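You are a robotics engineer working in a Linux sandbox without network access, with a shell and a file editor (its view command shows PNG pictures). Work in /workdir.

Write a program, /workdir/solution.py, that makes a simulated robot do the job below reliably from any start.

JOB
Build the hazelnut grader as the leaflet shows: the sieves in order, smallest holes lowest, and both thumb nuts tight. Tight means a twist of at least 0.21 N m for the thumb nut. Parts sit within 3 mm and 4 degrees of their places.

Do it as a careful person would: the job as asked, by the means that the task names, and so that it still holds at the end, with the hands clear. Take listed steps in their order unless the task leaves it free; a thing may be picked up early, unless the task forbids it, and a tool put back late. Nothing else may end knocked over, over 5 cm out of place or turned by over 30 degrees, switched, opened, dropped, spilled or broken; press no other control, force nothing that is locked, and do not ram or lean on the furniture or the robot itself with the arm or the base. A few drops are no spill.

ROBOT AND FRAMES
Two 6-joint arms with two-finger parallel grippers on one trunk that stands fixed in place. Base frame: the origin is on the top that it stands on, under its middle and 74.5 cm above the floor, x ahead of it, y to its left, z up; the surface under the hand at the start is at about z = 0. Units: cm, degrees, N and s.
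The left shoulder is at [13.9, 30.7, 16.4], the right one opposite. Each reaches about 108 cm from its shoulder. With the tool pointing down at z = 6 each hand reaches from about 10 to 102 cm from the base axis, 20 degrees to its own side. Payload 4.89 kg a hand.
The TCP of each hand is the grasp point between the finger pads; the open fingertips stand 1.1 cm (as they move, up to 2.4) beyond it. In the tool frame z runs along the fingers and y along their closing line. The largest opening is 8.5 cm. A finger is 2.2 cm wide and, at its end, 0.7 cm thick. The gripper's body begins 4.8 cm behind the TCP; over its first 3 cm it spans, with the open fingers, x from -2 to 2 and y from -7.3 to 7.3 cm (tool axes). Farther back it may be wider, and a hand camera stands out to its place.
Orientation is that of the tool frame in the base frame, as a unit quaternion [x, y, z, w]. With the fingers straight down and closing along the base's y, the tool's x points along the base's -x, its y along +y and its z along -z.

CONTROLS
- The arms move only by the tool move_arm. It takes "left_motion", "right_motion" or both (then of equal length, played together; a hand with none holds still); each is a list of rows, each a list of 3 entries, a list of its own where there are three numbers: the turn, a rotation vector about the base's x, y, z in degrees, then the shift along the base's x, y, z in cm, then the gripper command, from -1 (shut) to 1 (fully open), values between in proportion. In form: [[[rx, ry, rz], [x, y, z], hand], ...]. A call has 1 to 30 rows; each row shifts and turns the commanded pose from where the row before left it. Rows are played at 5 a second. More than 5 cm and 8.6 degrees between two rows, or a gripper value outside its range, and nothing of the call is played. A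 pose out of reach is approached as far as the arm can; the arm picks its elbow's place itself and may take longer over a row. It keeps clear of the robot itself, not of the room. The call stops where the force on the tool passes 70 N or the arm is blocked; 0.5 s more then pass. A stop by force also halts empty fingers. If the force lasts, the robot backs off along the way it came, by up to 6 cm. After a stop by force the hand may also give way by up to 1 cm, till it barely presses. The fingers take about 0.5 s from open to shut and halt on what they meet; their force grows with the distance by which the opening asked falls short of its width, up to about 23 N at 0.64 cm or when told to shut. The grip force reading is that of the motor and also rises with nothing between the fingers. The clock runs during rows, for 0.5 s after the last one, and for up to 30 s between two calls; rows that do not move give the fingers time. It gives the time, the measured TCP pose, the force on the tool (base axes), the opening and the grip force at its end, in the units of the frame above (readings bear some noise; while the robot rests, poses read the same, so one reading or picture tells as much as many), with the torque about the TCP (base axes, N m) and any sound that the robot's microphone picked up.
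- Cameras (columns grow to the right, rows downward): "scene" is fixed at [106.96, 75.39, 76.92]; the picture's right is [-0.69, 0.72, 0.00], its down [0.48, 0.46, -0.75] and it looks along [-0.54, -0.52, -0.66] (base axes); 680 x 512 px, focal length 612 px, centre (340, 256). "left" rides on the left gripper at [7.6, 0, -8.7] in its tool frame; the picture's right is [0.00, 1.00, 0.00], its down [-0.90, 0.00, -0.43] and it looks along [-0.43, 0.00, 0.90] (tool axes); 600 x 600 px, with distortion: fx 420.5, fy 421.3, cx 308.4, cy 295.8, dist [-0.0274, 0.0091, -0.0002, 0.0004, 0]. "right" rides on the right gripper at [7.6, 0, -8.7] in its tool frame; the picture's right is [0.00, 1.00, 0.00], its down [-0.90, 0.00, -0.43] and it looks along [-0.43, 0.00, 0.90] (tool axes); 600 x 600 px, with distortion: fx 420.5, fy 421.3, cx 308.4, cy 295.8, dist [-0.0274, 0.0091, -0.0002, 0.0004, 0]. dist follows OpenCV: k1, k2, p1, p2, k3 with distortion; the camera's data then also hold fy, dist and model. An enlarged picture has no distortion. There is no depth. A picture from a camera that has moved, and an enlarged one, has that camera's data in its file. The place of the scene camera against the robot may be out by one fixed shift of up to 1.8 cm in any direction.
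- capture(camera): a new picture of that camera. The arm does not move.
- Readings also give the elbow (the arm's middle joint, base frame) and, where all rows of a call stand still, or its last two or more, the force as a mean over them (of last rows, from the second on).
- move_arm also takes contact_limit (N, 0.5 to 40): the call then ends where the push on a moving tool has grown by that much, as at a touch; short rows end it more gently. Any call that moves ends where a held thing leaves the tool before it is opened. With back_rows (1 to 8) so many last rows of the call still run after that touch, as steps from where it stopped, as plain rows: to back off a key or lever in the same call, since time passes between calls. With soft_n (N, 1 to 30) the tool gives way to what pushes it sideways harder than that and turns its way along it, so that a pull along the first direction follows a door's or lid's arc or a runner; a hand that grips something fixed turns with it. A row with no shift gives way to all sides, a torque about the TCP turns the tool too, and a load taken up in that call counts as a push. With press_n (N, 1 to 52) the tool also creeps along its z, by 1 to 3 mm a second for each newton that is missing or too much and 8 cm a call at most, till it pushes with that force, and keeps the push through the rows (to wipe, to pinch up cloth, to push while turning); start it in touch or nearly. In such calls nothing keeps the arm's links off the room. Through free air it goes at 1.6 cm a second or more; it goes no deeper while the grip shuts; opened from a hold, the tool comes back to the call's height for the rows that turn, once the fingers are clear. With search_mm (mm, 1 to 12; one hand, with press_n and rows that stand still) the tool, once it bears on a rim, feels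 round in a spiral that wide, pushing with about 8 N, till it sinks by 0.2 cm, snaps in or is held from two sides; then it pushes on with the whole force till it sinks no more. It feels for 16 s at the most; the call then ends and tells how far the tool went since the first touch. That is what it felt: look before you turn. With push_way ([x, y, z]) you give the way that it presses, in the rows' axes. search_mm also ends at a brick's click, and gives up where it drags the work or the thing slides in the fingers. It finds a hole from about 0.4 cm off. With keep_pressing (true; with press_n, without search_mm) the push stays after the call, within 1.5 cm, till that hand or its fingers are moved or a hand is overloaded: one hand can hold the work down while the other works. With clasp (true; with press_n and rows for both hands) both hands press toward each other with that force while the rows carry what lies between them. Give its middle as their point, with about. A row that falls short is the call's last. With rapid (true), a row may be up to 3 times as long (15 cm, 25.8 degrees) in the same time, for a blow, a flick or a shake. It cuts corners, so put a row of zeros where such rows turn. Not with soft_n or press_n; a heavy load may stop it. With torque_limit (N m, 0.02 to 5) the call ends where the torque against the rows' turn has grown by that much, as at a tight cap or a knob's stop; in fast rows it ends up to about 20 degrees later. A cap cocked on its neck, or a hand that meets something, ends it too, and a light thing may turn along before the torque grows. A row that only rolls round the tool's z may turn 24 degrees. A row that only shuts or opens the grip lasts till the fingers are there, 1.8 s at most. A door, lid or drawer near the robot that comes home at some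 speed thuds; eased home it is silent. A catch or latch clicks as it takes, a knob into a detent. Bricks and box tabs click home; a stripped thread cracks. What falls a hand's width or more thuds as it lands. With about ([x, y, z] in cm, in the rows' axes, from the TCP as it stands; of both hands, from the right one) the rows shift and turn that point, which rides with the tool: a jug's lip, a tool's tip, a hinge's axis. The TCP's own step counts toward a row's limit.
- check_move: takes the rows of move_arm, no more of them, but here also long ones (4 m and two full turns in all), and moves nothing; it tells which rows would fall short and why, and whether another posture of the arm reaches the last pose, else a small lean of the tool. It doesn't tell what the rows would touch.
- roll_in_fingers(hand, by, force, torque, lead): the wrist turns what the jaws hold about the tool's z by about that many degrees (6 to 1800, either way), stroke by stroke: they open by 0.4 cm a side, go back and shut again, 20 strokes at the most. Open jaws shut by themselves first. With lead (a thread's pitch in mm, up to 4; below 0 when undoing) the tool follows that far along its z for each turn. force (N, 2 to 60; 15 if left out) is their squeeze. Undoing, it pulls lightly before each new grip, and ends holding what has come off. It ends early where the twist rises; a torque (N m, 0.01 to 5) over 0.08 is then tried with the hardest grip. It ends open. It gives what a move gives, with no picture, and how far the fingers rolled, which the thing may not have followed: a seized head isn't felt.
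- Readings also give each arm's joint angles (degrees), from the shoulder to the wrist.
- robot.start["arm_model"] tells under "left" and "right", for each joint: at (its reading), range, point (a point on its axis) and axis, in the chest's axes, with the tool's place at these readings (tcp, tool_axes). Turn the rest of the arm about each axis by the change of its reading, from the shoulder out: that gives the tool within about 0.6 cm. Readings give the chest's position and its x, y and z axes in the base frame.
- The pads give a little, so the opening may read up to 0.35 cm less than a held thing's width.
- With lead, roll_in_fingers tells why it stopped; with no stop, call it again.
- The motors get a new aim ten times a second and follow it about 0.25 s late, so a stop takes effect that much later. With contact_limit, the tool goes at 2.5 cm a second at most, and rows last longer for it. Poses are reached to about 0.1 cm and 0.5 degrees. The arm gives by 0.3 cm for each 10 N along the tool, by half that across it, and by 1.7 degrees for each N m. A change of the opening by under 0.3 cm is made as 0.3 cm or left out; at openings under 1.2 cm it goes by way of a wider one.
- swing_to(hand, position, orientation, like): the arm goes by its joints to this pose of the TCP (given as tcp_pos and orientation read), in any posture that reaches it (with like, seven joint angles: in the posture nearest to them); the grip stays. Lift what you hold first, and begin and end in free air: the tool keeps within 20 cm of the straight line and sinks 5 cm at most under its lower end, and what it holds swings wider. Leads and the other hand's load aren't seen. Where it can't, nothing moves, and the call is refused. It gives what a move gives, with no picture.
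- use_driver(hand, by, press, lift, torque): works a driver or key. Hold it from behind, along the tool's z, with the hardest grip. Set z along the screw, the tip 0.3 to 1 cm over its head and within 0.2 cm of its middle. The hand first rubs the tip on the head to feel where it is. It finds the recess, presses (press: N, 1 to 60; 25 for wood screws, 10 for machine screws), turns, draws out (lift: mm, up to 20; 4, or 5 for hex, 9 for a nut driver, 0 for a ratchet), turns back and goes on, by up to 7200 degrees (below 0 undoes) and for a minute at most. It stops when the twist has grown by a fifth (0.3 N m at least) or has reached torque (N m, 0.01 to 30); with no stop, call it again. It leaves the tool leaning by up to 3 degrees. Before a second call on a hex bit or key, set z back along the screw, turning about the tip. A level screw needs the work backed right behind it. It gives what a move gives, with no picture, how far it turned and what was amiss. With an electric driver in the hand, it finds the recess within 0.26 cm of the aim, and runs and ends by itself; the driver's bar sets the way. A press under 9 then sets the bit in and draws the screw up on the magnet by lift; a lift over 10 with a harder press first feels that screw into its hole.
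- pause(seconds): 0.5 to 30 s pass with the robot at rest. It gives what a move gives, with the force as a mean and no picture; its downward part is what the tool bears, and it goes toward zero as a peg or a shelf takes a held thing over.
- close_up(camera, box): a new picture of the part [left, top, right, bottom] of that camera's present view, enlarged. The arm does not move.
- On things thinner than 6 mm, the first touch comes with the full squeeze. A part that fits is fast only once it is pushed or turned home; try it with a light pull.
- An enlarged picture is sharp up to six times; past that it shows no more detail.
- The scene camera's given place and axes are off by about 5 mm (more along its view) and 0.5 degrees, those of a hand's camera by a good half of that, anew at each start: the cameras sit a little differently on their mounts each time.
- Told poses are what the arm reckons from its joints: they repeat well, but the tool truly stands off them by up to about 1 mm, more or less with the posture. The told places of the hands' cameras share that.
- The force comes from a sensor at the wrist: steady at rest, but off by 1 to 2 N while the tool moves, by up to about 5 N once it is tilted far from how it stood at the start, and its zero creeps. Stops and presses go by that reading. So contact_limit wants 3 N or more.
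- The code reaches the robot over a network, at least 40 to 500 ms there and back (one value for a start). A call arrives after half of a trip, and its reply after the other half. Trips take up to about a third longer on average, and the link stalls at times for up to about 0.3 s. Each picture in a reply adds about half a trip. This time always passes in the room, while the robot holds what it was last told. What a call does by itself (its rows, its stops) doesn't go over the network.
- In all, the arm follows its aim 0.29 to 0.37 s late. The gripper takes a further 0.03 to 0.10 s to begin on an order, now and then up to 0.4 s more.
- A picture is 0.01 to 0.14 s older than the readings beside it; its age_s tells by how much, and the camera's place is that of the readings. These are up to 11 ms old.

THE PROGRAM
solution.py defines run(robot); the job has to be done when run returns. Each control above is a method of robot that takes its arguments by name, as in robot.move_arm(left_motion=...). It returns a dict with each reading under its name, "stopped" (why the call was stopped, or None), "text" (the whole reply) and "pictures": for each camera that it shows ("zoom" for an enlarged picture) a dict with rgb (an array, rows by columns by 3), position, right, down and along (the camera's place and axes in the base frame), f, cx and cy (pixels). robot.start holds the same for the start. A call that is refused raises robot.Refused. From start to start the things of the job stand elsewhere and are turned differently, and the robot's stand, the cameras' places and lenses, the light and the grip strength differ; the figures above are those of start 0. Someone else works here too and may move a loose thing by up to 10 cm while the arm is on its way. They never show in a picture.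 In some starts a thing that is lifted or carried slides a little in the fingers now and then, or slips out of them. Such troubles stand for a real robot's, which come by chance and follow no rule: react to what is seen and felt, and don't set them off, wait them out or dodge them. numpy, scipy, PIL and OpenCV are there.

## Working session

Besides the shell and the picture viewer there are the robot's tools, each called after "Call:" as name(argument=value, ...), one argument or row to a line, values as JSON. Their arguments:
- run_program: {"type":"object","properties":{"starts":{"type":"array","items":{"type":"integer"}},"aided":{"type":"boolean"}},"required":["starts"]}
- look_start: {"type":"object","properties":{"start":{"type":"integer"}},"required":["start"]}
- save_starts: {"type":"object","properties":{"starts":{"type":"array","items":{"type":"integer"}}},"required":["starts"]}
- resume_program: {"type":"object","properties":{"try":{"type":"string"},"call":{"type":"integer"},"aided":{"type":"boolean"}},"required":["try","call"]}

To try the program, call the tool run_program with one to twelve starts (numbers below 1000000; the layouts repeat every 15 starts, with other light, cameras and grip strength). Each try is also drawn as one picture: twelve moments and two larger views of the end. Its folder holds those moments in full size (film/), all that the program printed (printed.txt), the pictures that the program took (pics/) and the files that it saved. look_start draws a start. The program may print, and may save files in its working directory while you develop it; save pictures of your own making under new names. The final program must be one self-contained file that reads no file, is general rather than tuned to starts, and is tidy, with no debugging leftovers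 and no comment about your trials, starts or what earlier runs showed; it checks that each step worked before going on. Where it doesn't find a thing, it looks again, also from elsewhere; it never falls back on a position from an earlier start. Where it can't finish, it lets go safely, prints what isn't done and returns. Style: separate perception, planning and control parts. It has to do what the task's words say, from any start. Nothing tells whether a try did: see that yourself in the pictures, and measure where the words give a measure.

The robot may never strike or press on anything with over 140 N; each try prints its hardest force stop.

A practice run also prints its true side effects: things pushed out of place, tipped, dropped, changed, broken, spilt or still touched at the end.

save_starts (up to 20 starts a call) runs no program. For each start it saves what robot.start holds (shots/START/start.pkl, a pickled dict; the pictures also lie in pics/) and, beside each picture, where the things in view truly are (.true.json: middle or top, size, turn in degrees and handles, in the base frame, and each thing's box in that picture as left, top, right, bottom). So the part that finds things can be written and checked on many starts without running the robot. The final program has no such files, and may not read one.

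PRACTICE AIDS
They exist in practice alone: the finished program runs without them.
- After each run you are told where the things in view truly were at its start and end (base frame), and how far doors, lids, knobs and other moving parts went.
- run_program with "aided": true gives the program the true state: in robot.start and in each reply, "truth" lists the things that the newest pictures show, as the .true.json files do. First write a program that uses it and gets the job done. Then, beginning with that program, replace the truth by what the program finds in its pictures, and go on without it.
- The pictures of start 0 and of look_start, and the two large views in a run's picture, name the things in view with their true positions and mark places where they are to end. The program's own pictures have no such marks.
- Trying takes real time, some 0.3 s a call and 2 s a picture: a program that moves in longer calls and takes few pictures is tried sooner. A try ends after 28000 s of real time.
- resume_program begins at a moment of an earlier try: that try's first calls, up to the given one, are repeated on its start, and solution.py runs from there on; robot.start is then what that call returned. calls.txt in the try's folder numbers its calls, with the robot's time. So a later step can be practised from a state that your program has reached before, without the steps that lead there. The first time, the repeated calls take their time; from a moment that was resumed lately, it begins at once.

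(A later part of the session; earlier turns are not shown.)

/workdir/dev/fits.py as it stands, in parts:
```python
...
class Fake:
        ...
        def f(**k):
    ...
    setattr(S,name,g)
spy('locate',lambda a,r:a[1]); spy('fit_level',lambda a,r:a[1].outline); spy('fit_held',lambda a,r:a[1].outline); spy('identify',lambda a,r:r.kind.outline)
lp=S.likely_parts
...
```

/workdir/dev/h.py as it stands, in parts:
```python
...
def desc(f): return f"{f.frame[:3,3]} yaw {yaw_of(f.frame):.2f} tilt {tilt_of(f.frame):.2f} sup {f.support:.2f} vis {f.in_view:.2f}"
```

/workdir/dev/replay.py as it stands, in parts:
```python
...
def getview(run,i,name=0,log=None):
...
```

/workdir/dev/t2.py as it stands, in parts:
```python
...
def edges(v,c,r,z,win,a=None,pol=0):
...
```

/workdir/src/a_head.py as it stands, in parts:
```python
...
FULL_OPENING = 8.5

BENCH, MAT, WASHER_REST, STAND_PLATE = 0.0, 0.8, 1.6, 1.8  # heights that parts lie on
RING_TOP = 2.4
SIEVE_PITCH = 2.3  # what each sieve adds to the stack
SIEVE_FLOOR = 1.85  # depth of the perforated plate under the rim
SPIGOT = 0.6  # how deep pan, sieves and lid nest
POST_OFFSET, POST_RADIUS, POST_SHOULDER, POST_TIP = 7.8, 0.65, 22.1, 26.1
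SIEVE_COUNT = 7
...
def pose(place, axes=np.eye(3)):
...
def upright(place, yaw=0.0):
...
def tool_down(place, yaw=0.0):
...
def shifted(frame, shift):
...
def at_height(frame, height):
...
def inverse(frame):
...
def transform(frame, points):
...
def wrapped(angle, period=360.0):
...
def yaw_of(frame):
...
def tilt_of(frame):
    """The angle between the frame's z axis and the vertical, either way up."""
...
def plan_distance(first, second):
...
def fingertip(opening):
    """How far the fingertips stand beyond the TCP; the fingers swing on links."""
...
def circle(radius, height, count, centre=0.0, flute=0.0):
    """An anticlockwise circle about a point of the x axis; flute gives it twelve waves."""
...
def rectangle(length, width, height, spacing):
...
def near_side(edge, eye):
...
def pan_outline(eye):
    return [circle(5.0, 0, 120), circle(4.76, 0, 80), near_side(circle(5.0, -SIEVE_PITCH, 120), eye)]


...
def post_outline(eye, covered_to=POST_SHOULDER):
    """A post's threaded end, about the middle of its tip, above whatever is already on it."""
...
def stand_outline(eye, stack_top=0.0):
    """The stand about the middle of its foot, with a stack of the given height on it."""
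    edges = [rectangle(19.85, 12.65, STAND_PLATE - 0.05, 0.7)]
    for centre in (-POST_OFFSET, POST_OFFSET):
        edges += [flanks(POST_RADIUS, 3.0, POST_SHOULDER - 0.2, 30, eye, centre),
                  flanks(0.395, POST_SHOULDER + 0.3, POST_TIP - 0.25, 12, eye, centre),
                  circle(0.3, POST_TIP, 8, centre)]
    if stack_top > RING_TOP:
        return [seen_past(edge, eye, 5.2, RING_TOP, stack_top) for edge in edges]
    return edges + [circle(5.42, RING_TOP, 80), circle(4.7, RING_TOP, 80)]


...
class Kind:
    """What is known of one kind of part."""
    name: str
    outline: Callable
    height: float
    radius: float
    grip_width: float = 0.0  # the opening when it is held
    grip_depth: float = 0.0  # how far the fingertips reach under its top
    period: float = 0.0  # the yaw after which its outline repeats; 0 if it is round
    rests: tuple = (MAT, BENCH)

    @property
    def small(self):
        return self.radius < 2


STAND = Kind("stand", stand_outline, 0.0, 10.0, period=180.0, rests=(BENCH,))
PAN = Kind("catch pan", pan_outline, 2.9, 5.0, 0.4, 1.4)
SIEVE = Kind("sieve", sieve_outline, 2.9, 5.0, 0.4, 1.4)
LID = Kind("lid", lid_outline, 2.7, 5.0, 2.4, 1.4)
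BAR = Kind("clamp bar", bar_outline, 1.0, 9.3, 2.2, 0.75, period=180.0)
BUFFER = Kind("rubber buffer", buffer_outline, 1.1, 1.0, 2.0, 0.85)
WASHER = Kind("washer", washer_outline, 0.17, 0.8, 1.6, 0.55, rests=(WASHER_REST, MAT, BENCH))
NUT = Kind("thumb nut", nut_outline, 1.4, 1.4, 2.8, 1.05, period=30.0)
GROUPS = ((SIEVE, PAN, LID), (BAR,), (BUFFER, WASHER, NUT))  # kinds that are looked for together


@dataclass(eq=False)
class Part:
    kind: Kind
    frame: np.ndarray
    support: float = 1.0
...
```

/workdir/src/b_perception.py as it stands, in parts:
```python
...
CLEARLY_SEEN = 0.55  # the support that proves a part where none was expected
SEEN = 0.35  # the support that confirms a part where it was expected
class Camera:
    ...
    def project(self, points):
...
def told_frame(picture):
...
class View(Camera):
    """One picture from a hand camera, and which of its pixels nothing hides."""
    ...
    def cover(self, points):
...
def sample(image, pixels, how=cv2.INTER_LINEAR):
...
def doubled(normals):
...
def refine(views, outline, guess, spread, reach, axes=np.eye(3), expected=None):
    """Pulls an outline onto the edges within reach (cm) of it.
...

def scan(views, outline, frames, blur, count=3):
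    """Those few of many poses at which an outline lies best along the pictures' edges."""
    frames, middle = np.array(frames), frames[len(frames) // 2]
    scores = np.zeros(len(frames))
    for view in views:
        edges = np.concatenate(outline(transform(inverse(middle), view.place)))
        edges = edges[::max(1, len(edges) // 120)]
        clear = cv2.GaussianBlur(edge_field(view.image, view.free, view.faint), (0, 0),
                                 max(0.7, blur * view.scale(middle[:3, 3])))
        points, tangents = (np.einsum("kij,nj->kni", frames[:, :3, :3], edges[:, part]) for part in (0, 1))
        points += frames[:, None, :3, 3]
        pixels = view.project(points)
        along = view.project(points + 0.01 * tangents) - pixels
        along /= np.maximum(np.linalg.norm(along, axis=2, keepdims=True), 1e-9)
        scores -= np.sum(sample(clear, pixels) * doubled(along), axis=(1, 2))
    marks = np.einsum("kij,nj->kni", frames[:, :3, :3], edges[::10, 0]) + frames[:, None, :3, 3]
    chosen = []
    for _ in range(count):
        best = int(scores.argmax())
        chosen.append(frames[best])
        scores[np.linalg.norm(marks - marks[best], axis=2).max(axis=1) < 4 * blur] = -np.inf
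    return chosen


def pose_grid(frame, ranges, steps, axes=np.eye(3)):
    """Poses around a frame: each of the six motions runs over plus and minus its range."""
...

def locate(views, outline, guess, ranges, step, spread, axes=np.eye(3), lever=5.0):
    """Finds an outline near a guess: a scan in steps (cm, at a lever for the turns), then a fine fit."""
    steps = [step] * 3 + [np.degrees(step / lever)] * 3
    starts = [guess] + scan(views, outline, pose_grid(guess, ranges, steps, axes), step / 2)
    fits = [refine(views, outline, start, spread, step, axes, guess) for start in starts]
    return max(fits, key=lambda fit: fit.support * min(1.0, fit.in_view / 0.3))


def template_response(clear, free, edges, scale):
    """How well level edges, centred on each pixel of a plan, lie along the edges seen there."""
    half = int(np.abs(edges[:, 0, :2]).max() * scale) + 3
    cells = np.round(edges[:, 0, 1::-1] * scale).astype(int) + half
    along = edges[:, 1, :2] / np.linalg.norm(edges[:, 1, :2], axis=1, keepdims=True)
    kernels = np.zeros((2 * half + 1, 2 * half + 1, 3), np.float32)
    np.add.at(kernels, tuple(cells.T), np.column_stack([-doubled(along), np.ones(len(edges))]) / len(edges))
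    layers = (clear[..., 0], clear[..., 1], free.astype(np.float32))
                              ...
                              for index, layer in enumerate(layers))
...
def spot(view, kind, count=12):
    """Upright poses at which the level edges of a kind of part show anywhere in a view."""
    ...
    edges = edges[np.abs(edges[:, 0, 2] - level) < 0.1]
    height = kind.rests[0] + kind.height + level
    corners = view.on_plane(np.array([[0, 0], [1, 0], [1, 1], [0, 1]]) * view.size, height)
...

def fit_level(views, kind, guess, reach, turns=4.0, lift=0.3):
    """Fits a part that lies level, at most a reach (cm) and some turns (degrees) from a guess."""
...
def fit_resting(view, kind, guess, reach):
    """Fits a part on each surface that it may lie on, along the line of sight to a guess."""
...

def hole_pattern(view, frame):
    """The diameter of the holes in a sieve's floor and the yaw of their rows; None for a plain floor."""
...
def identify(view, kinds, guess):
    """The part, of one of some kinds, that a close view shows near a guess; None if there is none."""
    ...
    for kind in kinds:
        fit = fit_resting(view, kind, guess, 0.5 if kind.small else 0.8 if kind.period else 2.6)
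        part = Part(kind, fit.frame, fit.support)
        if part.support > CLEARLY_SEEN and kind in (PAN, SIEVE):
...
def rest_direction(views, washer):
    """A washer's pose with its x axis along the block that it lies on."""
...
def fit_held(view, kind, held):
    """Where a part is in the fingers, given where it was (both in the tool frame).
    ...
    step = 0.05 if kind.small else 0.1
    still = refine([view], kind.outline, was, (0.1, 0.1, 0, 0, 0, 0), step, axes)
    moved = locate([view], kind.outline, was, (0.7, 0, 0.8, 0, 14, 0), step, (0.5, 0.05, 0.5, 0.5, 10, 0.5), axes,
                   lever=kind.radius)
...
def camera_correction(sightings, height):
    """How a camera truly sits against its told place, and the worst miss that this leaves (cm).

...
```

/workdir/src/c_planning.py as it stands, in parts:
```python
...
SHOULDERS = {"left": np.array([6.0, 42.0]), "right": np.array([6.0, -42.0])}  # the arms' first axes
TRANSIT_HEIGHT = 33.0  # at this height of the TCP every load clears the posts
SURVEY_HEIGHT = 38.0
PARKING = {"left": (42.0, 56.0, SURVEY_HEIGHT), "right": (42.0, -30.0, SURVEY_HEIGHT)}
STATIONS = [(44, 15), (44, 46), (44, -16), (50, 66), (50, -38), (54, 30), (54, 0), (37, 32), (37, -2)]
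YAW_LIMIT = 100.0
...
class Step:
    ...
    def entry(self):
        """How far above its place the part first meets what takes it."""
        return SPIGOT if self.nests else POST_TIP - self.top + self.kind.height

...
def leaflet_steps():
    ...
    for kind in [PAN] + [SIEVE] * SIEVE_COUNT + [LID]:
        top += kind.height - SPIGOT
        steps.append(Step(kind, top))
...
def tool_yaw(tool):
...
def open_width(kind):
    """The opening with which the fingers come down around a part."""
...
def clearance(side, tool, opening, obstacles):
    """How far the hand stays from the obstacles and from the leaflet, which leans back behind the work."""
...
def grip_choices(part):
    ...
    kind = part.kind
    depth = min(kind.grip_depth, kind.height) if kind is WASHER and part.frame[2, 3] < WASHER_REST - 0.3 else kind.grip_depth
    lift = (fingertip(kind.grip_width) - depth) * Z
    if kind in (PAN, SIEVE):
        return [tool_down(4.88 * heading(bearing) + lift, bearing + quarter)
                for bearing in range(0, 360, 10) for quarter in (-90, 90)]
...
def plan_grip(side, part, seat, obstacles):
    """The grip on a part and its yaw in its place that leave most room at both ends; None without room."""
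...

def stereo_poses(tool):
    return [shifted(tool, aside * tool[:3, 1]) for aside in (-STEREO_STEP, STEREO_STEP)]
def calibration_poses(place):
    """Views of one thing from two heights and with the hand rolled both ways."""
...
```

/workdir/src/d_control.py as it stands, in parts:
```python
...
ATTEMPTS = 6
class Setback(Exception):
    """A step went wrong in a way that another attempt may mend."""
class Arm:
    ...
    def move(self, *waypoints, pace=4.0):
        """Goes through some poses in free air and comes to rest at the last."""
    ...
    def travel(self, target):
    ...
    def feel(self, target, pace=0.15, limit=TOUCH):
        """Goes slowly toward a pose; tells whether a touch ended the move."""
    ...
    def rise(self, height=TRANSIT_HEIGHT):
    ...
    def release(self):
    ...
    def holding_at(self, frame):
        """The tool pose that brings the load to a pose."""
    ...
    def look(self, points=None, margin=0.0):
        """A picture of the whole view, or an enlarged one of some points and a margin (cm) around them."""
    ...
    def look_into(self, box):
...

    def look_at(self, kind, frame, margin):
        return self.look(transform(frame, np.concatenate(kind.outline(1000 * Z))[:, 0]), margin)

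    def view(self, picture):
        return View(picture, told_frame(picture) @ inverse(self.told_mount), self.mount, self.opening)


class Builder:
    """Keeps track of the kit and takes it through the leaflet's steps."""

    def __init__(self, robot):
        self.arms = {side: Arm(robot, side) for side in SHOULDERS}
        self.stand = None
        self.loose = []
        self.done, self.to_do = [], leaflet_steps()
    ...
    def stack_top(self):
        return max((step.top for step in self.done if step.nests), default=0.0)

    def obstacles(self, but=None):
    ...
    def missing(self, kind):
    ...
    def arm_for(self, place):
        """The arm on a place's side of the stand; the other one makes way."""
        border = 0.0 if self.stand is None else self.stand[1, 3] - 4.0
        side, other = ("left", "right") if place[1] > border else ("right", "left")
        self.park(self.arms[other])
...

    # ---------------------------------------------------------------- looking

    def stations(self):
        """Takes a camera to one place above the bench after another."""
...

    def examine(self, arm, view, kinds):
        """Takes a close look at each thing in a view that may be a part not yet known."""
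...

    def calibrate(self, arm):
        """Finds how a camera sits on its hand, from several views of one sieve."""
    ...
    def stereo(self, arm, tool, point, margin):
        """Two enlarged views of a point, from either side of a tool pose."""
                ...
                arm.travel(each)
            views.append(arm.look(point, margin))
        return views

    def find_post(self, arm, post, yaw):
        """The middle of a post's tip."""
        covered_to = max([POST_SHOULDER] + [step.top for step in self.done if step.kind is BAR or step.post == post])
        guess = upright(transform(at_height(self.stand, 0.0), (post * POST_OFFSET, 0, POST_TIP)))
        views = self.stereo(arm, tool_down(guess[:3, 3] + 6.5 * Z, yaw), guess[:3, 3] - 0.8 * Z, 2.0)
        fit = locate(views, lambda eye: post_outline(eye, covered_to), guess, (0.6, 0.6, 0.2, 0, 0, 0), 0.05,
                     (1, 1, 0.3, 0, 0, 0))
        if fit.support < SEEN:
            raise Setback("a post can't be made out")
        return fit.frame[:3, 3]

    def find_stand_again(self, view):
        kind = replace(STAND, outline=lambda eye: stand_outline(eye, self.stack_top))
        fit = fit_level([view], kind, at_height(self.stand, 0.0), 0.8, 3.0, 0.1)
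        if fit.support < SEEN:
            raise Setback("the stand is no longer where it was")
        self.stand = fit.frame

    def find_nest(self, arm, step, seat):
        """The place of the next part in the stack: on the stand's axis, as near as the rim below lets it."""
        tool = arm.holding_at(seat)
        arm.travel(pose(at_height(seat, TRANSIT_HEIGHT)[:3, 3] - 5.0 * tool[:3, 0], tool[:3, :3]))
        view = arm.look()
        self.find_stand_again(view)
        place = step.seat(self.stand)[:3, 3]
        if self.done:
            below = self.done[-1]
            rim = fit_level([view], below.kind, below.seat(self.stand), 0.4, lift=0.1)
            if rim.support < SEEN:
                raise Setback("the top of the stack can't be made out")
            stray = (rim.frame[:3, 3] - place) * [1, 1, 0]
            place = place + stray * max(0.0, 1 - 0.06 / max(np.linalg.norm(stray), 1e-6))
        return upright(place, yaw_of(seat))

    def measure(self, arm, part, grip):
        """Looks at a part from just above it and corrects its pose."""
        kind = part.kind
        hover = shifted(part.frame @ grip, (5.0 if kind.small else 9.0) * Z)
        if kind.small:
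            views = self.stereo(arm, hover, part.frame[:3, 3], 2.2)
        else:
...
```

View /workdir/tmp/m.png

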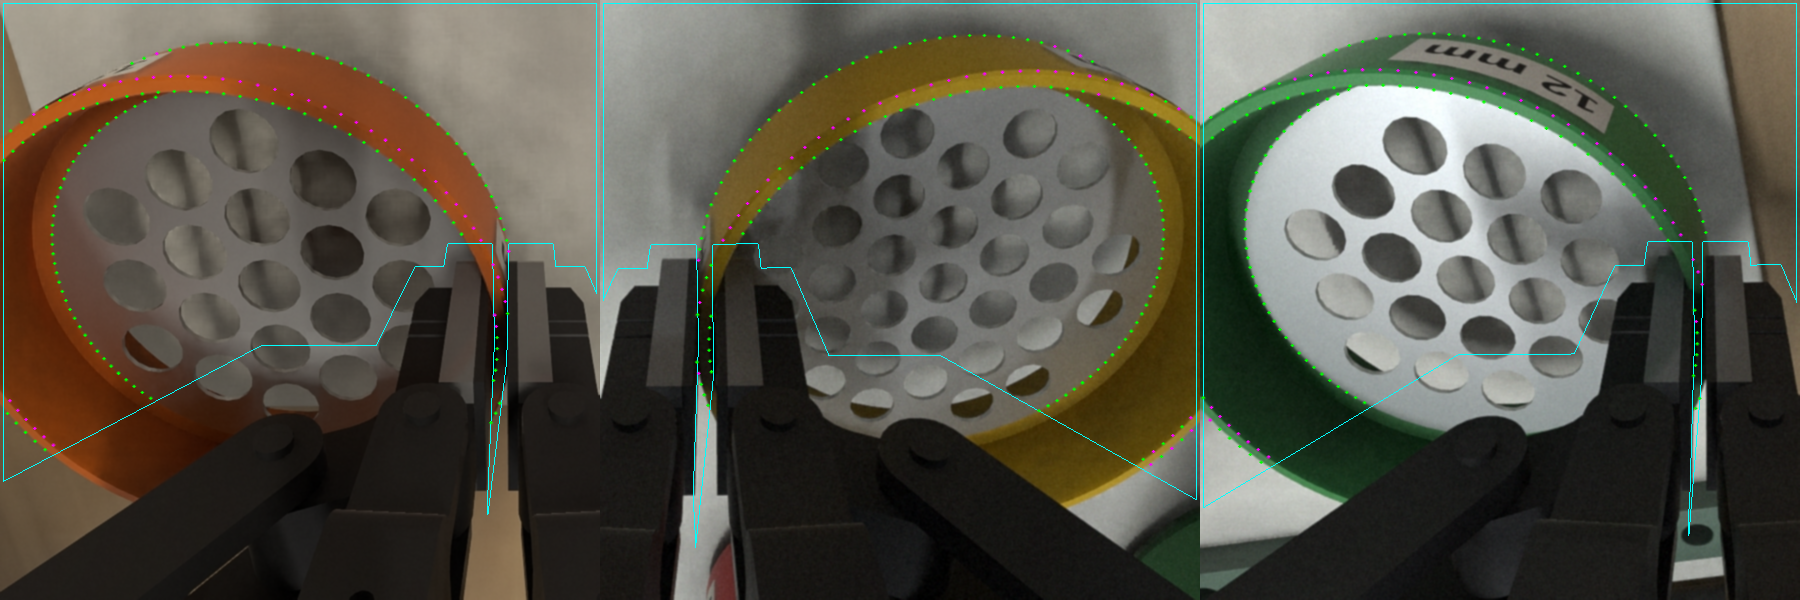

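```bash
cd /workdir && python - <<'E'
def edit(p,*pairs):
    s=open(p).read()
    for a,b in pairs:
        assert a in s,(p,a[:60]); s=s.replace(a,b)
    open(p,'w').write(s)
def between(p,a,b,new):
    s=open(p).read(); i=s.index(a); j=s.index(b,i) if b else len(s); open(p,'w').write(s[:i]+new+s[j:])
open('dev/ed.py','w').write('''def edit(p,*pairs):
    p='/workdir/src/'+p; s=open(p).read()
    for a,b in pairs:
        assert a in s,(p,a[:60]); s=s.replace(a,b)
    open(p,'w').write(s)
def between(p,a,b,new):
    p='/workdir/src/'+p; s=open(p).read(); i=s.index(a); j=s.index(b,i) if b else len(s); open(p,'w').write(s[:i]+new+s[j:])
''')
A='src/a_head.py'
edit(A,("0.0, 0.8, 1.6, 1.8  #","0.0, 0.8, 1.6, 1.6  #"),("RING_TOP = 2.4","RING_TOP = 2.3"),("SIEVE_PITCH = 2.3","SIEVE_PITCH = 2.2"),
 ("SIEVE_FLOOR = 1.85","SIEVE_FLOOR = 1.87"),("SPIGOT = 0.6  # how deep pan, sieves and lid nest\n",""),("7.8, 0.65, 22.1","7.8, 0.64, 22.1"),
 ("[circle(5.0, 0, 120), circle(4.76, 0, 80), near_side(circle(5.0, -SIEVE_PITCH, 120), eye)]","[circle(4.99, 0, 120), circle(4.75, 0, 100), near_side(circle(4.99, -SIEVE_PITCH, 120), eye)]"),
 ("rectangle(19.85, 12.65, STAND_PLATE - 0.05, 0.7)","rectangle(20.0, 12.7, STAND_PLATE - 0.1, 0.7)"))
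between(A,"    period: float","GROUPS",'''    period: float = 0.0  # the yaw after which its outline repeats; 0 if it is round
    spigot: float = 0.0  # how deep it nests in the part below
    rest: float = MAT  # the height that it is laid out at

    @property
    def small(self):
        return self.radius < 2

    def hull(self):
        """Points that span the part."""
        points = np.concatenate(self.outline(1000 * Z))[:, 0]
        return np.vstack([points, points * [1, 1, 0] - self.height * Z])


STAND = Kind("stand", stand_outline, 0.0, 10.0, period=180.0, rest=BENCH)
PAN = Kind("catch pan", pan_outline, 2.9, 5.0, 0.4, 1.4, spigot=0.7)
SIEVE = Kind("sieve", sieve_outline, 2.9, 5.0, 0.4, 1.4, spigot=0.7)
LID = Kind("lid", lid_outline, 2.7, 5.0, 2.4, 1.4, spigot=0.45)
BAR = Kind("clamp bar", bar_outline, 1.0, 9.3, 2.2, 0.75, period=180.0)
BUFFER = Kind("rubber buffer", buffer_outline, 1.1, 1.0, 2.0, 0.85)
WASHER = Kind("washer", washer_outline, 0.17, 0.8, 1.6, 0.55, rest=WASHER_REST)
NUT = Kind("thumb nut", nut_outline, 1.4, 1.4, 2.8, 1.05, period=30.0)
''')
B='src/b_perception.py'
edit(B,("def scan(views, outline, frames, blur, count=3):","def scan(views, outline, frames, blur, count=4):"),("height = kind.rests[0] + kind.height + level","height = kind.rest + kind.height + level"))
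between(B,"def locate(","def template_response",'''def locate(views, outline, guess, ranges, step, spread, axes=np.eye(3), lever=5.0, depth=0.0):
    """Finds an outline near a guess: a scan in steps (cm, at a lever for the turns), then fine fits.

    The scan also goes a depth (cm) each way along the line of sight.
    """
    steps = [step] * 3 + [np.degrees(step / lever)] * 3
    sight = guess[:3, 3] - np.mean([view.place for view in views], axis=0)
    distance = np.linalg.norm(sight)
    layers = int(np.ceil(depth / (step * (0.6 * distance / lever if len(views) == 1 else 2.0))))
    frames = np.concatenate([pose_grid(shifted(guess, sight * along / distance), ranges, steps, axes)
                             for along in np.linspace(-depth, depth, 2 * layers + 1)])
    fits = [refine(views, outline, start, spread, step, axes, guess)
            for start in [guess] + scan(views, outline, frames, step / 2)]
    return max(fits, key=lambda fit: fit.support * min(1.0, fit.in_view / 0.3))


''')
between(B,"def fit_level(","def hole_pattern",'''def fit_level(views, kind, guess, reach, depth=0.0, turns=4.0):
    """Fits a part that is not tilted against a guess, within a reach to the sides and a depth along
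    the line of sight (cm) and some turns (degrees) of it."""
    step = max(0.05 if kind.small else 0.1, reach / 14)
    turns *= bool(kind.period) and not kind.small
    spread = (1, 1, max(depth, 0.05), 0, 0, 2 * turns)
    fit = locate(views, kind.outline, guess, (reach, reach, 0, 0, 0, turns), step, spread, lever=kind.radius, depth=depth)
    if kind.small and kind.period:
        fit = locate(views, kind.outline, fit.frame, (0, 0, 0, 0, 0, kind.period / 2), 0.05, (*spread[:5], kind.period),
                     lever=kind.radius)
    return fit


def fit_askew(views, kind, guess):
    """Fits a part that lies near a guess and may be tilted against it."""
    turns = 3.0 * (kind is BAR)
    step, spread = (0.07 if kind.small else 0.16), (1, 1, 1, 10, 10, turns)
    lean = 0.0 if kind.small else 7.0
    fit = locate(views, kind.outline, guess, (0.5, 0.5, 0, lean * (kind is not BAR), lean, 0), step, spread,
                 guess[:3, :3], kind.radius, 0.8)
    return locate(views, kind.outline, fit.frame, (0.15, 0.15, 0, lean / 4, lean / 4, 0), step / 2, spread,
                  guess[:3, :3], kind.radius, 0.2)


def likely_parts(view, kind):
    """Rough fits of the things in a wide view that may be parts of a kind."""
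    reach = 0.4 if kind.small or kind.period else 2.6
    fits = [fit_level([view], kind, guess, reach, 1.0) for guess in spot(view, kind, 10 if reach > 1 else 4)]
    return [fit for fit in fits if fit.support > SEEN and fit.in_view > 0.6]


''')
between(B,"        fit = fit_resting(view","        part = Part(kind",'''        fit = fit_level([view], kind, guess, 0.4 if kind.small or kind.period else 2.6, 1.5)
        if fit.in_view < 0.6 or not BENCH - 0.8 < fit.frame[2, 3] - kind.height < RING_TOP + 0.5:
            continue
''')
edit(B,("still = refine([view], kind.outline, was, (0.1, 0.1, 0, 0, 0, 0), step, axes)","still = refine([view], kind.outline, was, (0.1, 0.1, 0.1 * (not kind.small), 0, 0, 0), step, axes)"),
 ("(0.5, 0.05, 0.5, 0.5, 10, 0.5), axes,","(0.5, 0.1, 0.5, 2, 10, 0.5), axes,"),("and the worst miss that this leaves (cm)","and the worst miss that this leaves, in spreads"))
C='src/c_planning.py'
edit(C,("""    @property
    def nests(self):
        return self.kind in (PAN, SIEVE, LID)

""",""),("return SPIGOT if self.nests else POST_TIP","return self.kind.spigot or POST_TIP"),("top += kind.height - SPIGOT","top += kind.height - kind.spigot"),("4.88 * heading","4.8 * heading"),
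 ("STATIONS = [(44, 15), (44, 46), (44, -16),","STATIONS = [(44, 46), (44, -16), (44, 15),"),
 ("""    depth = min(kind.grip_depth, kind.height) if kind is WASHER and part.frame[2, 3] < WASHER_REST - 0.3 else kind.grip_depth
    lift = (fingertip(kind.grip_width) - depth) * Z""","""    lift = (fingertip(kind.grip_width) - kind.grip_depth) * Z"""))
D='src/d_control.py'
between(D,"    def look_at(self","class Builder",'''    def look_at(self, kind, frame, margin):
        return self.look(transform(frame, kind.hull()), margin)

    def look_past_load(self, points=None, margin=0.0):
        view = self.look(points, margin)
        if self.load:
            view.cover(transform(view.tool @ self.load.frame, 1.03 * self.load.kind.hull()))
        return view

    def view(self, picture):
        return View(picture, told_frame(picture) @ inverse(self.told_mount), self.mount, self.opening)


''')
edit(D,("if step.nests), default","if step.kind.spigot), default"))
between(D,"    def stations(self)","    def examine",'''    def stations(self, near=None):
        """Takes a camera to one place above the bench after another, from the one nearest to a y."""
        for place in STATIONS if near is None else sorted(STATIONS[:3], key=lambda at: abs(at[1] - near)) + STATIONS[3:]:
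            arm = self.arm_for(place)
            arm.rise()
            arm.grip(FULL_OPENING)
            arm.travel(tool_down((*place, SURVEY_HEIGHT)))
            yield arm

    def find_stand(self):
        for arm in self.stations(near=np.mean(STATIONS, axis=0)[1]):
            view = arm.look()
            for guess in spot(view, STAND, 3):
                fit = fit_level([view], STAND, guess, 0.8, 0.8)
                if fit.support > CLEARLY_SEEN and fit.in_view > 0.6:
                    self.stand = at_height(fit.frame, BENCH)
                    return
        raise Setback("the stand is nowhere to be seen")

    def survey(self, kinds):
        """Finds anew all the loose parts of some kinds."""
        self.loose = [part for part in self.loose if part.kind not in kinds]
        for arm in self.stations():
            boxes = ([[left, top, left + 240, top + 240] for top in (170, 0) for left in (0, 180, 360)]
                     if kinds[0].small else [[0, 0, 600, 600]])
            for box in boxes:
                self.examine(arm, arm.look_into(box), kinds)
                if all(self.missing(kind) <= 0 for kind in kinds):
                    return
        raise Setback("not found: " + ", ".join(kind.name for kind in kinds if self.missing(kind) > 0))

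''')
between(D,"    def calibrate(self","    def stereo",'''    def calibration_sieve(self, arm):
        """The pose of a sieve over which an arm has room to roll its hand."""
        for looker in self.stations(near=SHOULDERS[arm.side][1]):
            roomy = [fit for fit in likely_parts(looker.look(), SIEVE) if fit.support > CLEARLY_SEEN
                     and min(clearance(arm.side, tool, FULL_OPENING, self.obstacles())
                             for tool in calibration_poses(fit.frame[:3, 3])) > 3.0]
            if roomy:
                return max(roomy, key=lambda fit: fit.support).frame
        raise Setback("no sieve lies free")

    def calibrate(self, arm):
        """Finds how a camera sits on its hand, from several views of one sieve."""
        arm.mount, sightings = arm.told_mount, []
        sieve = self.calibration_sieve(arm)
        self.park_other(arm)
        for tool in calibration_poses(sieve[:3, 3]):
            if max(tool[2, 3], arm.tool[2, 3]) > TRANSIT_HEIGHT - 1:
                arm.travel(tool)
            else:
                arm.move(tool)
            view = arm.look_at(SIEVE, sieve, 1.3)
            fit = fit_level([view], SIEVE, sieve, 1.3, 1.0)
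            if fit.support < CLEARLY_SEEN:
                raise Setback("a sieve is no longer where it was")
            sightings.append((view.frame, transform(inverse(view.frame), fit.frame[:3, 3])))
        correction, worst = camera_correction(sightings, MAT + SIEVE.height)
        if worst > 4.0:
            raise Setback("the views of a sieve disagree")
        arm.mount = arm.told_mount @ correction

''')
between(D,"        side, other = (","    # ---------------------------------------------------------------- looking",'''        arm = self.arms["left" if place[1] > border else "right"]
        self.park_other(arm)
        return arm

    def park_other(self, arm):
        other = self.arms["right" if arm.side == "left" else "left"]
        parking = tool_down(PARKING[other.side])
        if plan_distance(other.tool, parking) > 16.0:
            other.travel(parking)

''')
edit(D,("views.append(arm.look(point, margin))","views.append(arm.look_past_load(point, margin))"))
between(D,"    def find_post(self",None,'''    def find_post(self, arm, post, yaw):
        """The middle of a post's tip."""
        covered_to = max([POST_SHOULDER] + [step.top for step in self.done if step.kind is BAR or step.post == post])
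        guess = upright(transform(self.stand, (post * POST_OFFSET, 0, POST_TIP)))
        views = self.stereo(arm, tool_down(guess[:3, 3] + 6.5 * Z, yaw), guess[:3, 3] - 0.8 * Z, 2.0)
        fit = locate(views, lambda eye: post_outline(eye, covered_to), guess, (0.6, 0.6, 0.2, 0, 0, 0), 0.05,
                     (1, 1, 0.3, 0, 0, 0))
        if fit.support < SEEN:
            raise Setback("a post can't be made out")
        return fit.frame[:3, 3]

    def find_nest(self, arm, step, tool):
        """The place of the next part in the stack: on the stand's axis, as near as the rim below lets it."""
        arm.travel(pose(at_height(self.stand, TRANSIT_HEIGHT)[:3, 3] - 5.0 * tool[:3, 0], tool[:3, :3]))
        view = arm.look_past_load()
        stacked = replace(STAND, outline=lambda eye: stand_outline(eye, self.stack_top))
        stand = fit_level([view], stacked, self.stand, 0.8, 0.2, 3.0)
        if stand.support < SEEN:
            raise Setback("the stand is no longer where it was")
        self.stand = at_height(stand.frame, BENCH)
        place = step.seat(self.stand)[:3, 3]
        if not self.done:
            return place
        rim = fit_level([view], self.done[-1].kind, self.done[-1].seat(self.stand), 0.4, 0.3)
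        if rim.support < SEEN:
            raise Setback("the top of the stack can't be made out")
        stray = (rim.frame[:3, 3] - place) * [1, 1, 0]
        return place + stray * max(0.0, 1 - 0.06 / max(np.linalg.norm(stray), 1e-6))

    def find_seat(self, arm, step, yaw):
        """The pose that the load is to have, as its own arm's camera sees the stand."""
        tool = arm.holding_at(upright(step.seat(self.stand)[:3, 3], yaw))
        if step.kind.spigot:
            return upright(self.find_nest(arm, step, tool), yaw)
        if step.post:
            return upright(self.find_post(arm, step.post, tool_yaw(tool)) + (step.top - POST_TIP) * Z, yaw)
        first, second = (self.find_post(arm, post, tool_yaw(tool)) for post in (-1, 1))
        if abs(np.linalg.norm(second - first) - 2 * POST_OFFSET) > 0.2:
            raise Setback("the posts can't be made out")
        self.stand = upright((first + second) / 2 * [1, 1, 0], np.degrees(np.arctan2(*(second - first)[1::-1])))
        return upright(step.seat(self.stand)[:3, 3], yaw + wrapped(yaw_of(self.stand) - yaw, 180.0))

    def measure(self, arm, part, grip):
        """Looks at a part from just above it and corrects its pose."""
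        kind = part.kind
        hover = shifted(part.frame @ grip, (5.0 if kind.small else 9.0) * Z)
        if kind.small:
            views = self.stereo(arm, hover, part.frame[:3, 3], 2.2)
        else:
            arm.travel(hover)
            views = [arm.look_at(kind, part.frame, 1.0)]
        fit = fit_level(views, kind, part.frame, 0.9 if kind.small else 1.2, 1.0)
        if fit.support < SEEN:
            raise Setback(f"the {kind.name} is no longer where it was")
        part.frame = rest_direction(views, fit.frame) if kind is WASHER else fit.frame

    def see_load(self, arm):
        """Corrects the pose of the part in the fingers; gives it in the base frame."""
        load = arm.load
        fit = fit_held(arm.look_at(load.kind, arm.tool @ load.frame, 0.9), load.kind, load.frame)
        if fit.support < SEEN:
            raise Setback(f"the {load.kind.name} can't be made out in the fingers")
        load.frame = fit.frame
        return arm.tool @ load.frame

    # ---------------------------------------------------------------- handling

    def next_part(self, kind):
        """The loose part to take next: of the sieves the one with the smallest holes."""
        if self.missing(kind) > 0:
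            self.survey(next(group for group in GROUPS if kind in group))
        return min((part for part in self.loose if part.kind is kind), key=lambda part: (part.holes, -part.support))

    def choose_grip(self, arm, part, step):
        plan = plan_grip(arm.side, part, step.seat(self.stand), self.obstacles(but=part))
        if plan is None:
            raise Setback(f"there is no room for the fingers at the {part.kind.name}")
        return plan

    def take(self, arm, part, step):
        """Grips a part; gives the yaw that it is to have in its place."""
        kind = part.kind
        arm.rise()
        arm.grip(open_width(kind))
        grip, yaw = self.choose_grip(arm, part, step)
        self.measure(arm, part, grip)
        if kind.small:
            grip, yaw = self.choose_grip(arm, part, step)
        tool = part.frame @ grip
        arm.move(at_height(tool, arm.tool[2, 3]), shifted(tool, (kind.grip_depth + 1.8) * Z))
        arm.move(shifted(tool, (kind.grip_depth + 0.6) * Z), pace=0.6)
        if arm.feel(tool, 0.3) and arm.tool[2, 3] - tool[2, 3] > 0.3:
            raise Setback(f"the fingers met something at the {kind.name}")
        arm.grip(0.0)
        if not -0.45 < arm.opening - kind.grip_width < 0.25 or arm.opening < 0.5 * kind.grip_width:
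            raise Setback(f"the fingers missed the {kind.name}")
        held = inverse(arm.tool) @ part.frame
        held[1, 3] = inverse(grip)[1, 3]
        arm.load = Part(kind, held)
        self.loose.remove(part)
        arm.move(shifted(arm.tool, 2.0 * Z), pace=0.6)
        self.see_load(arm)
        return yaw

    def bring_over(self, arm, step, seat):
        """Brings the load to just above where it enters its place."""
        above = arm.holding_at(shifted(seat, (step.entry + 1.6) * Z))
        arm.move(at_height(above, max(arm.tool[2, 3], above[2, 3])), above, pace=3.0)
        self.see_load(arm)
        for gap in (0.9, 0.35):
            arm.move(arm.holding_at(shifted(seat, (step.entry + gap) * Z)), pace=0.4)

    def set_down(self, arm, step, yaw):
        """Lowers the load into its place and lets go; gives that place."""
        overhang = max(0.0, step.kind.grip_depth - step.kind.height)
        for _ in range(3):
            seat = self.find_seat(arm, step, yaw)
            self.bring_over(arm, step, seat)
            arm.feel(arm.holding_at(shifted(seat, (overhang - 0.5) * Z)))
            force = arm.force
            reached = self.see_load(arm)
            print("   down", np.round(reached[:3, 3] - seat[:3, 3], 2), round(tilt_of(reached), 1), force)
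            if reached[2, 3] - seat[2, 3] < overhang + 0.3 and (step.kind.small or tilt_of(reached) < 2.5):
                arm.release()
                return seat
            arm.move(shifted(arm.tool, (step.entry + 1.0) * Z), pace=0.4)
        raise Setback(f"the {step.kind.name} won't go into its place")

    def inspect(self, arm, step, seat):
        arm.move(shifted(arm.tool, (5.0 if step.kind.small else 9.0) * Z), pace=2.0)
        fit = fit_askew([arm.look_at(step.kind, seat, 1.0)], step.kind, seat)
        print("   placed", np.round(fit.frame[:3, 3] - seat[:3, 3], 2), round(tilt_of(fit.frame), 1), round(fit.support, 2))

    def install(self, step):
        part = self.next_part(step.kind)
        arm = self.arm_for(part.frame[:3, 3])
        yaw = self.take(arm, part, step)
        self.inspect(arm, step, self.set_down(arm, step, yaw))

    def retry(self, action):
        for attempt in range(ATTEMPTS):
            try:
                return action()
            except Setback as setback:
                print(f"Setback: {setback}.")
                if attempt == ATTEMPTS - 1 or any(arm.load for arm in self.arms.values()):
                    raise
                for arm in self.arms.values():
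                    arm.grip(max(arm.asked_opening, arm.opening + 1.0) if arm.asked_opening == 0 else arm.asked_opening)
                    arm.rise()
                self.loose = []

    def prepare(self):
        for arm in self.arms.values():
            arm.rise(SURVEY_HEIGHT)
        self.retry(self.find_stand)
        for arm in self.arms.values():
            self.retry(lambda: self.calibrate(arm))

    def advance(self):
        self.retry(lambda: self.install(self.to_do[0]))
        self.done.append(self.to_do.pop(0))


def run(robot):
    builder = Builder(robot)
    builder.prepare()
    while builder.to_do:
        builder.advance()
''')
E
sed -i "/print(\[(p.kind.name\[-3:\]/d" dev/wrap.py
sed -i "s/^spy('locate',lambda a,r:a\[1\]);/spy('fit_askew',lambda a,r:a[1].outline); spy('locate',lambda a,r:a[1]);/" dev/fits.py
cat > dev/t8.py <<'E'
from replay import *
from h import *
log=load(7); V=lambda *i:[getview(7,k,log=log) for k in i]
def T(n,f): t=time.time(); r=f(); print(n,desc(r),'%.1fs'%(time.time()-t))
T('43',lambda:fit_level(V(43),PAN,upright((60.8,-4.8,3.1)),1.2,1))
T('141',lambda:fit_level(V(141),SIEVE,upright((39.53,-27.69,3.28)),1.2,1))
T('192',lambda:fit_askew(V(192),SIEVE,upright((45.9,15.5,17.7))))
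T('212',lambda:fit_askew(V(212),SIEVE,upright((45.8,15.5,19.9))))
T('173',lambda:fit_askew(V(173),SIEVE,upright((45.9,15.5,15.5))))
T('59',lambda:fit_askew(V(59),PAN,upright((45.9,15.5,4.5))))
for i in (5,51): T('stand',lambda:fit_level(V(i),STAND,upright((45.8,15.3,0),90),.8,.8))
for i,p in ((8,(38,33,3.5)),(9,(51,33,3.7)),(10,(60,-4,3.7)),(13,(38,47,3.7)),(14,(51,47,3.7)),(17,(40,-28,3.7)),(18,(39,-6,3.7)),(19,(50,-16,3.7)),(20,(61,-27,3.7))):
    t=time.time(); r=identify(V(i)[0],GROUPS[0],upright(p)); print(i,r.kind.name,r.frame[:3,3],round(r.support,2),round(r.holes,3),'%.1fs'%(time.time()-t))
E
python dev/t8.py; python dev/build.py stop=14
```

```text
43 [60.484 -4.487  3.716] yaw 0.00 tilt 0.00 sup 0.90 vis 0.90 0.5s
141 [ 39.263 -27.195   3.726] yaw 0.00 tilt 0.00 sup 0.89 vis 0.94 0.4s
192 [45.836 15.476 18.059] yaw -0.23 tilt 5.63 sup 0.83 vis 0.93 1.5s
212 [45.763 15.388 20.242] yaw -0.08 tilt 5.66 sup 0.95 vis 0.94 1.7s
173 [45.803 15.405 15.538] yaw -0.00 tilt 0.16 sup 0.95 vis 0.92 1.7s
59 [45.926 15.508  4.565] yaw 0.00 tilt 0.40 sup 0.77 vis 0.90 1.5s
stand [45.903 15.623 -0.033] yaw 89.60 tilt 0.00 sup 0.86 vis 1.00 3.2s
1284 linesTraceback (most recent call last):
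  File "/workdir/dev/t8.py", line 11, in <module>
    for i in (5,51): T('stand',lambda:fit_level(V(i),STAND,upright((45.8,15.3,0),90),.8,.8))
                     ~^^^^^^^^^^^^^^^^^^^^^^^^^^^^^^^^^^^^^^^^^^^^^^^^^^^^^^^^^^^^^^^^^^^^^^
  File "/workdir/dev/t8.py", line 4, in T
    def T(n,f): t=time.time(); r=f(); print(n,desc(r),'%.1fs'%(time.time()-t))
                                 ~^^
  File "/workdir/dev/t8.py", line 11, in <lambda>
    for i in (5,51): T('stand',lambda:fit_level(V(i),STAND,upright((45.8,15.3,0),90),.8,.8))
                                      ~~~~~~~~~^^^^^^^^^^^^^^^^^^^^^^^^^^^^^^^^^^^^^^^^^^^^
  File "/workdir/tmp/sol_mod.py", line 577, in fit_level
    fit = locate(views, kind.outline, guess, (reach, reach, 0, 0, 0, turns), step, spread, lever=kind.radius, depth=depth)
  File "/workdir/tmp/sol_mod.py", line 527, in locate
    for start in [guess] + scan(views, outline, frames, step / 2)]
                           ~~~~^^^^^^^^^^^^^^^^^^^^^^^^^^^^^^^^^^
  File "/workdir/tmp/sol_mod.py", line 495, in scan
    scores -= np.sum(sample(clear, pixels) * doubled(along), axis=(1, 2))
                     ~~~~~~^^^^^^^^^^^^^^^
  File "/workdir/tmp/sol_mod.py", line 378, in sample
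    return cv2.remap(image, grid, None, how).reshape(pixels.shape[:-1] + image.shape[2:])
           ~~~~~~~~~^^^^^^^^^^^^^^^^^^^^^^^^
cv2.error: OpenCV(4.12.0) /io/opencv/modules/imgproc/src/imgwarp.cpp:1713: error: (-215:Assertion failed) dst.cols < SHRT_MAX && dst.rows < SHRT_MAX && src.cols < SHRT_MAX && src.rows < SHRT_MAX in function 'remap'
```

```bash
cd /workdir/dev && python - <<'E'
from ed import *
between('b_perception.py',"        points, tangents = (np.einsum","    chosen = []",'''        for first in range(0, len(frames), 2000):
            batch = frames[first:first + 2000]
            points, tangents = (edges[:, part] @ batch[:, :3, :3].transpose(0, 2, 1) for part in (0, 1))
            points += batch[:, None, :3, 3]
            pixels = view.project(points)
            along = view.project(points + 0.01 * tangents) - pixels
            along /= np.maximum(np.linalg.norm(along, axis=2, keepdims=True), 1e-9)
            scores[first:first + 2000] -= np.sum(sample(clear, pixels) * doubled(along), axis=(1, 2))
    marks = edges[::10, 0] @ frames[:, :3, :3].transpose(0, 2, 1) + frames[:, None, :3, 3]
''')
edit('b_perception.py',("step = max(0.05 if kind.small else 0.1, reach / 14)","step = max(0.05 if kind.small else 0.02 * kind.radius, reach / 14)"))
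E
cd .. && python dev/t8.py 2>&1 | tail -12; python dev/build.py stop=14
```

```text
59 [45.926 15.508  4.565] yaw 0.00 tilt 0.40 sup 0.77 vis 0.90 0.5s
stand [45.904 15.623 -0.033] yaw 89.60 tilt 0.00 sup 0.86 vis 1.00 0.2s
stand [46.039 15.457  0.117] yaw 89.57 tilt 0.00 sup 0.89 vis 0.75 0.2s
8 lid [37.933 33.797  3.158] 0.94 0.0 0.5s
9 sieve [50.92  33.582  3.682] 0.78 0.952 2.2s
10 catch pan [60.236 -4.354  3.687] 0.72 0.0 2.2s
13 sieve [37.773 47.04   3.763] 1.0 1.172 2.2s
14 sieve [50.763 46.981  3.693] 0.93 1.451 2.1s
17 sieve [ 39.197 -27.264   3.762] 0.94 1.255 2.2s
18 sieve [38.54  -5.285  3.721] 0.95 0.874 2.1s
19 sieve [ 49.857 -15.944   3.73 ] 0.98 1.372 2.1s
20 sieve [ 61.191 -26.614   3.706] 0.95 1.054 2.1s
1286 lines
```

Call:
run_program(
  starts=[1],
  aided=true,
)

```text
start 1: the program ran to its end; ended at 949 s after 639 calls; force stops 0; side effects: none; picture: runs/008_start1/film.png
truly, at the start (base frame, cm): sieve stand middle [47.5, 15.4, 13.0], turned 87.0 degrees; catch pan middle [60.5, -4.2, 2.3], turned 89.0 degrees; sieve middle [38.5, -3.7, 2.3], turned 89.0 degrees; sieve middle [50.9, 33.5, 2.3], turned 90.0 degrees; sieve middle [59.9, -26.2, 2.3], turned 89.0 degrees; sieve middle [37.9, 47.0, 2.3], turned 90.0 degrees; sieve middle [37.9, -25.7, 2.3], turned 89.0 degrees; sieve middle [49.2, -15.0, 2.3], turned 89.0 degrees; sieve middle [50.9, 47.0, 2.3], turned 90.0 degrees; sieve lid middle [37.9, 33.5, 2.2], turned 90.0 degrees; clamp bar middle [42.9, 58.0, 1.3], turned -180.0 degrees; rubber buffer middle [56.4, 58.0, 1.4], turned 90.0 degrees; washer middle [62.9, 46.5, 1.7], turned 90.0 degrees; rubber buffer middle [62.4, 58.0, 1.4], turned 90.0 degrees; washer middle [62.9, 51.0, 1.7], turned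 90.0 degrees; thumb nut middle [61.9, 31.5, 1.5], turned 90.0 degrees
truly, at the end (base frame, cm): sieve stand middle [47.5, 15.4, 13.0], turned 87.0 degrees; catch pan middle [47.5, 15.4, 3.1], turned 160.0 degrees; sieve middle [47.4, 15.4, 5.3], turned 87.0 degrees; sieve middle [47.5, 15.4, 7.5], turned 87.0 degrees; sieve middle [47.5, 15.4, 9.7], turned 87.0 degrees; sieve middle [47.5, 15.4, 11.9], turned 87.0 degrees; sieve middle [47.4, 15.3, 14.1], turned 95.0 degrees; sieve middle [47.4, 15.4, 16.3], turned 82.0 degrees; sieve middle [47.4, 15.4, 18.5], turned 88.0 degrees; sieve lid middle [47.4, 15.4, 20.6], turned 102.0 degrees; clamp bar middle [47.5, 15.3, 22.6], turned -93.0 degrees; rubber buffer middle [56.4, 58.0, 1.4], turned 90.0 degrees; washer middle [62.9, 46.5, 1.7], turned 90.0 degrees; rubber buffer middle [62.4, 58.0, 1.4], turned 90.0 degrees; washer middle [62.9, 51.0, 1.7], turned 90.0 degrees; thumb nut middle [61.9, 31.5, 1.5], turned 90.0 degrees
3
   stop 73 move_arm stopped in row 6 (right hand): the held thing left the tool; the commanded pose is now the measured one
Setback: the sieve slipped out of the fingers.
Setback: the fingers missed the sieve.
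   down [0.02 0.02 0.04] 0.3 [ 0.1 -0.1  0.8]
   placed [-0.03 -0.08  0.07] 0.2 0.96
== 2 call 132 t 295.3
   down [-0.01 -0.04  0.1 ] 0.0 [-0.2  1.1  0.9]
   placed [-0.05 -0.05  0.07] 0.1 0.95
== 3 call 153 t 339.4
   down [0.02 0.05 0.07] 0.2 [-0.3  0.1  1. ]
   placed [-0.02 -0.04  0.07] 0.2 0.98
== 4 call 173 t 382.8
   down [ 0.02 -0.01  0.04] 0.1 [-0.1  0.5  0. ]
   placed [-0.05 -0.    0.07] 0.1 0.94
== 5 call 193 t 424.4
   down [ 0.01 -0.04  0.11] 0.0 [-0.8  0.1  0.7]
   placed [-0.07 -0.11  0.05] 0.1 0.91
== 6 call 214 t 468.6
   down [-0.09  0.05  0.07] 0.1 [-0.4  0.5  1.2]
   placed [-0.13 -0.02  0.06] 0.1 0.89
== 7 call 234 t 508.3
   down [-0.02 -0.06  0.1 ] 0.1 [0.3 0.4 0.4]
   placed [-0.04 -0.04  0.05] 0.2 0.92
== 8 call 254 t 548.9
   down [-0.02  0.07 -0.22] 0.3 [0.5 0.4 0.8]
   placed [-0.02  0.11 -0.38] 0.2 0.97
== 9 call 275 t 588.8
   down [ 0.05 -0.08 -0.01] 2.2 [-0.1  0.9  0.7]
   placed [-0.   -0.01 -0.2 ] 0.6 0.85
== 10 call 308 t 651.1
solution.py:537: RuntimeWarning: invalid value encountered in divide
  along = edges[:, 1, :2] / np.linalg.norm(edges[:, 1, :2], axis=1, keepdims=True)
Setback: the fingers missed the rubber buffer.
Setback: not found: rubber buffer.
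Setback: not found: rubber buffer.
Setback: not found: rubber buffer.
Setback: the fingers missed the rubber buffer.
Setback: not found: rubber buffer.
e "solution.py", line 1279, in run
    b.advance(); _mark(b, rec, len(b.done))
    ~~~~~~~~~^^
  File "solution.py", line 1227, in advance
    self.retry(lambda: self.install(self.to_do[0]))
    ~~~~~~~~~~^^^^^^^^^^^^^^^^^^^^^^^^^^^^^^^^^^^^^
  File "solution.py", line 1209, in retry
    return action()
  File "solution.py", line 1227, in <lambda>
    self.retry(lambda: self.install(self.to_do[0]))
                       ~~~~~~~~~~~~^^^^^^^^^^^^^^^
  File "solution.py", line 1201, in install
    part = self.next_part(step.kind)
  File "solution.py", line 1137, in next_part
    self.survey(next(group for group in GROUPS if kind in group))
    ~~~~~~~~~~~^^^^^^^^^^^^^^^^^^^^^^^^^^^^^^^^^^^^^^^^^^^^^^^^^^
  File "solution.py", line 1013, in survey
    raise Setback("not found: " + ", ".join(kind.name for kind in kinds if self.missing(kind) > 0))
<run_path>.Setback: not found: rubber buffer

== x call 639 t 947.7
```

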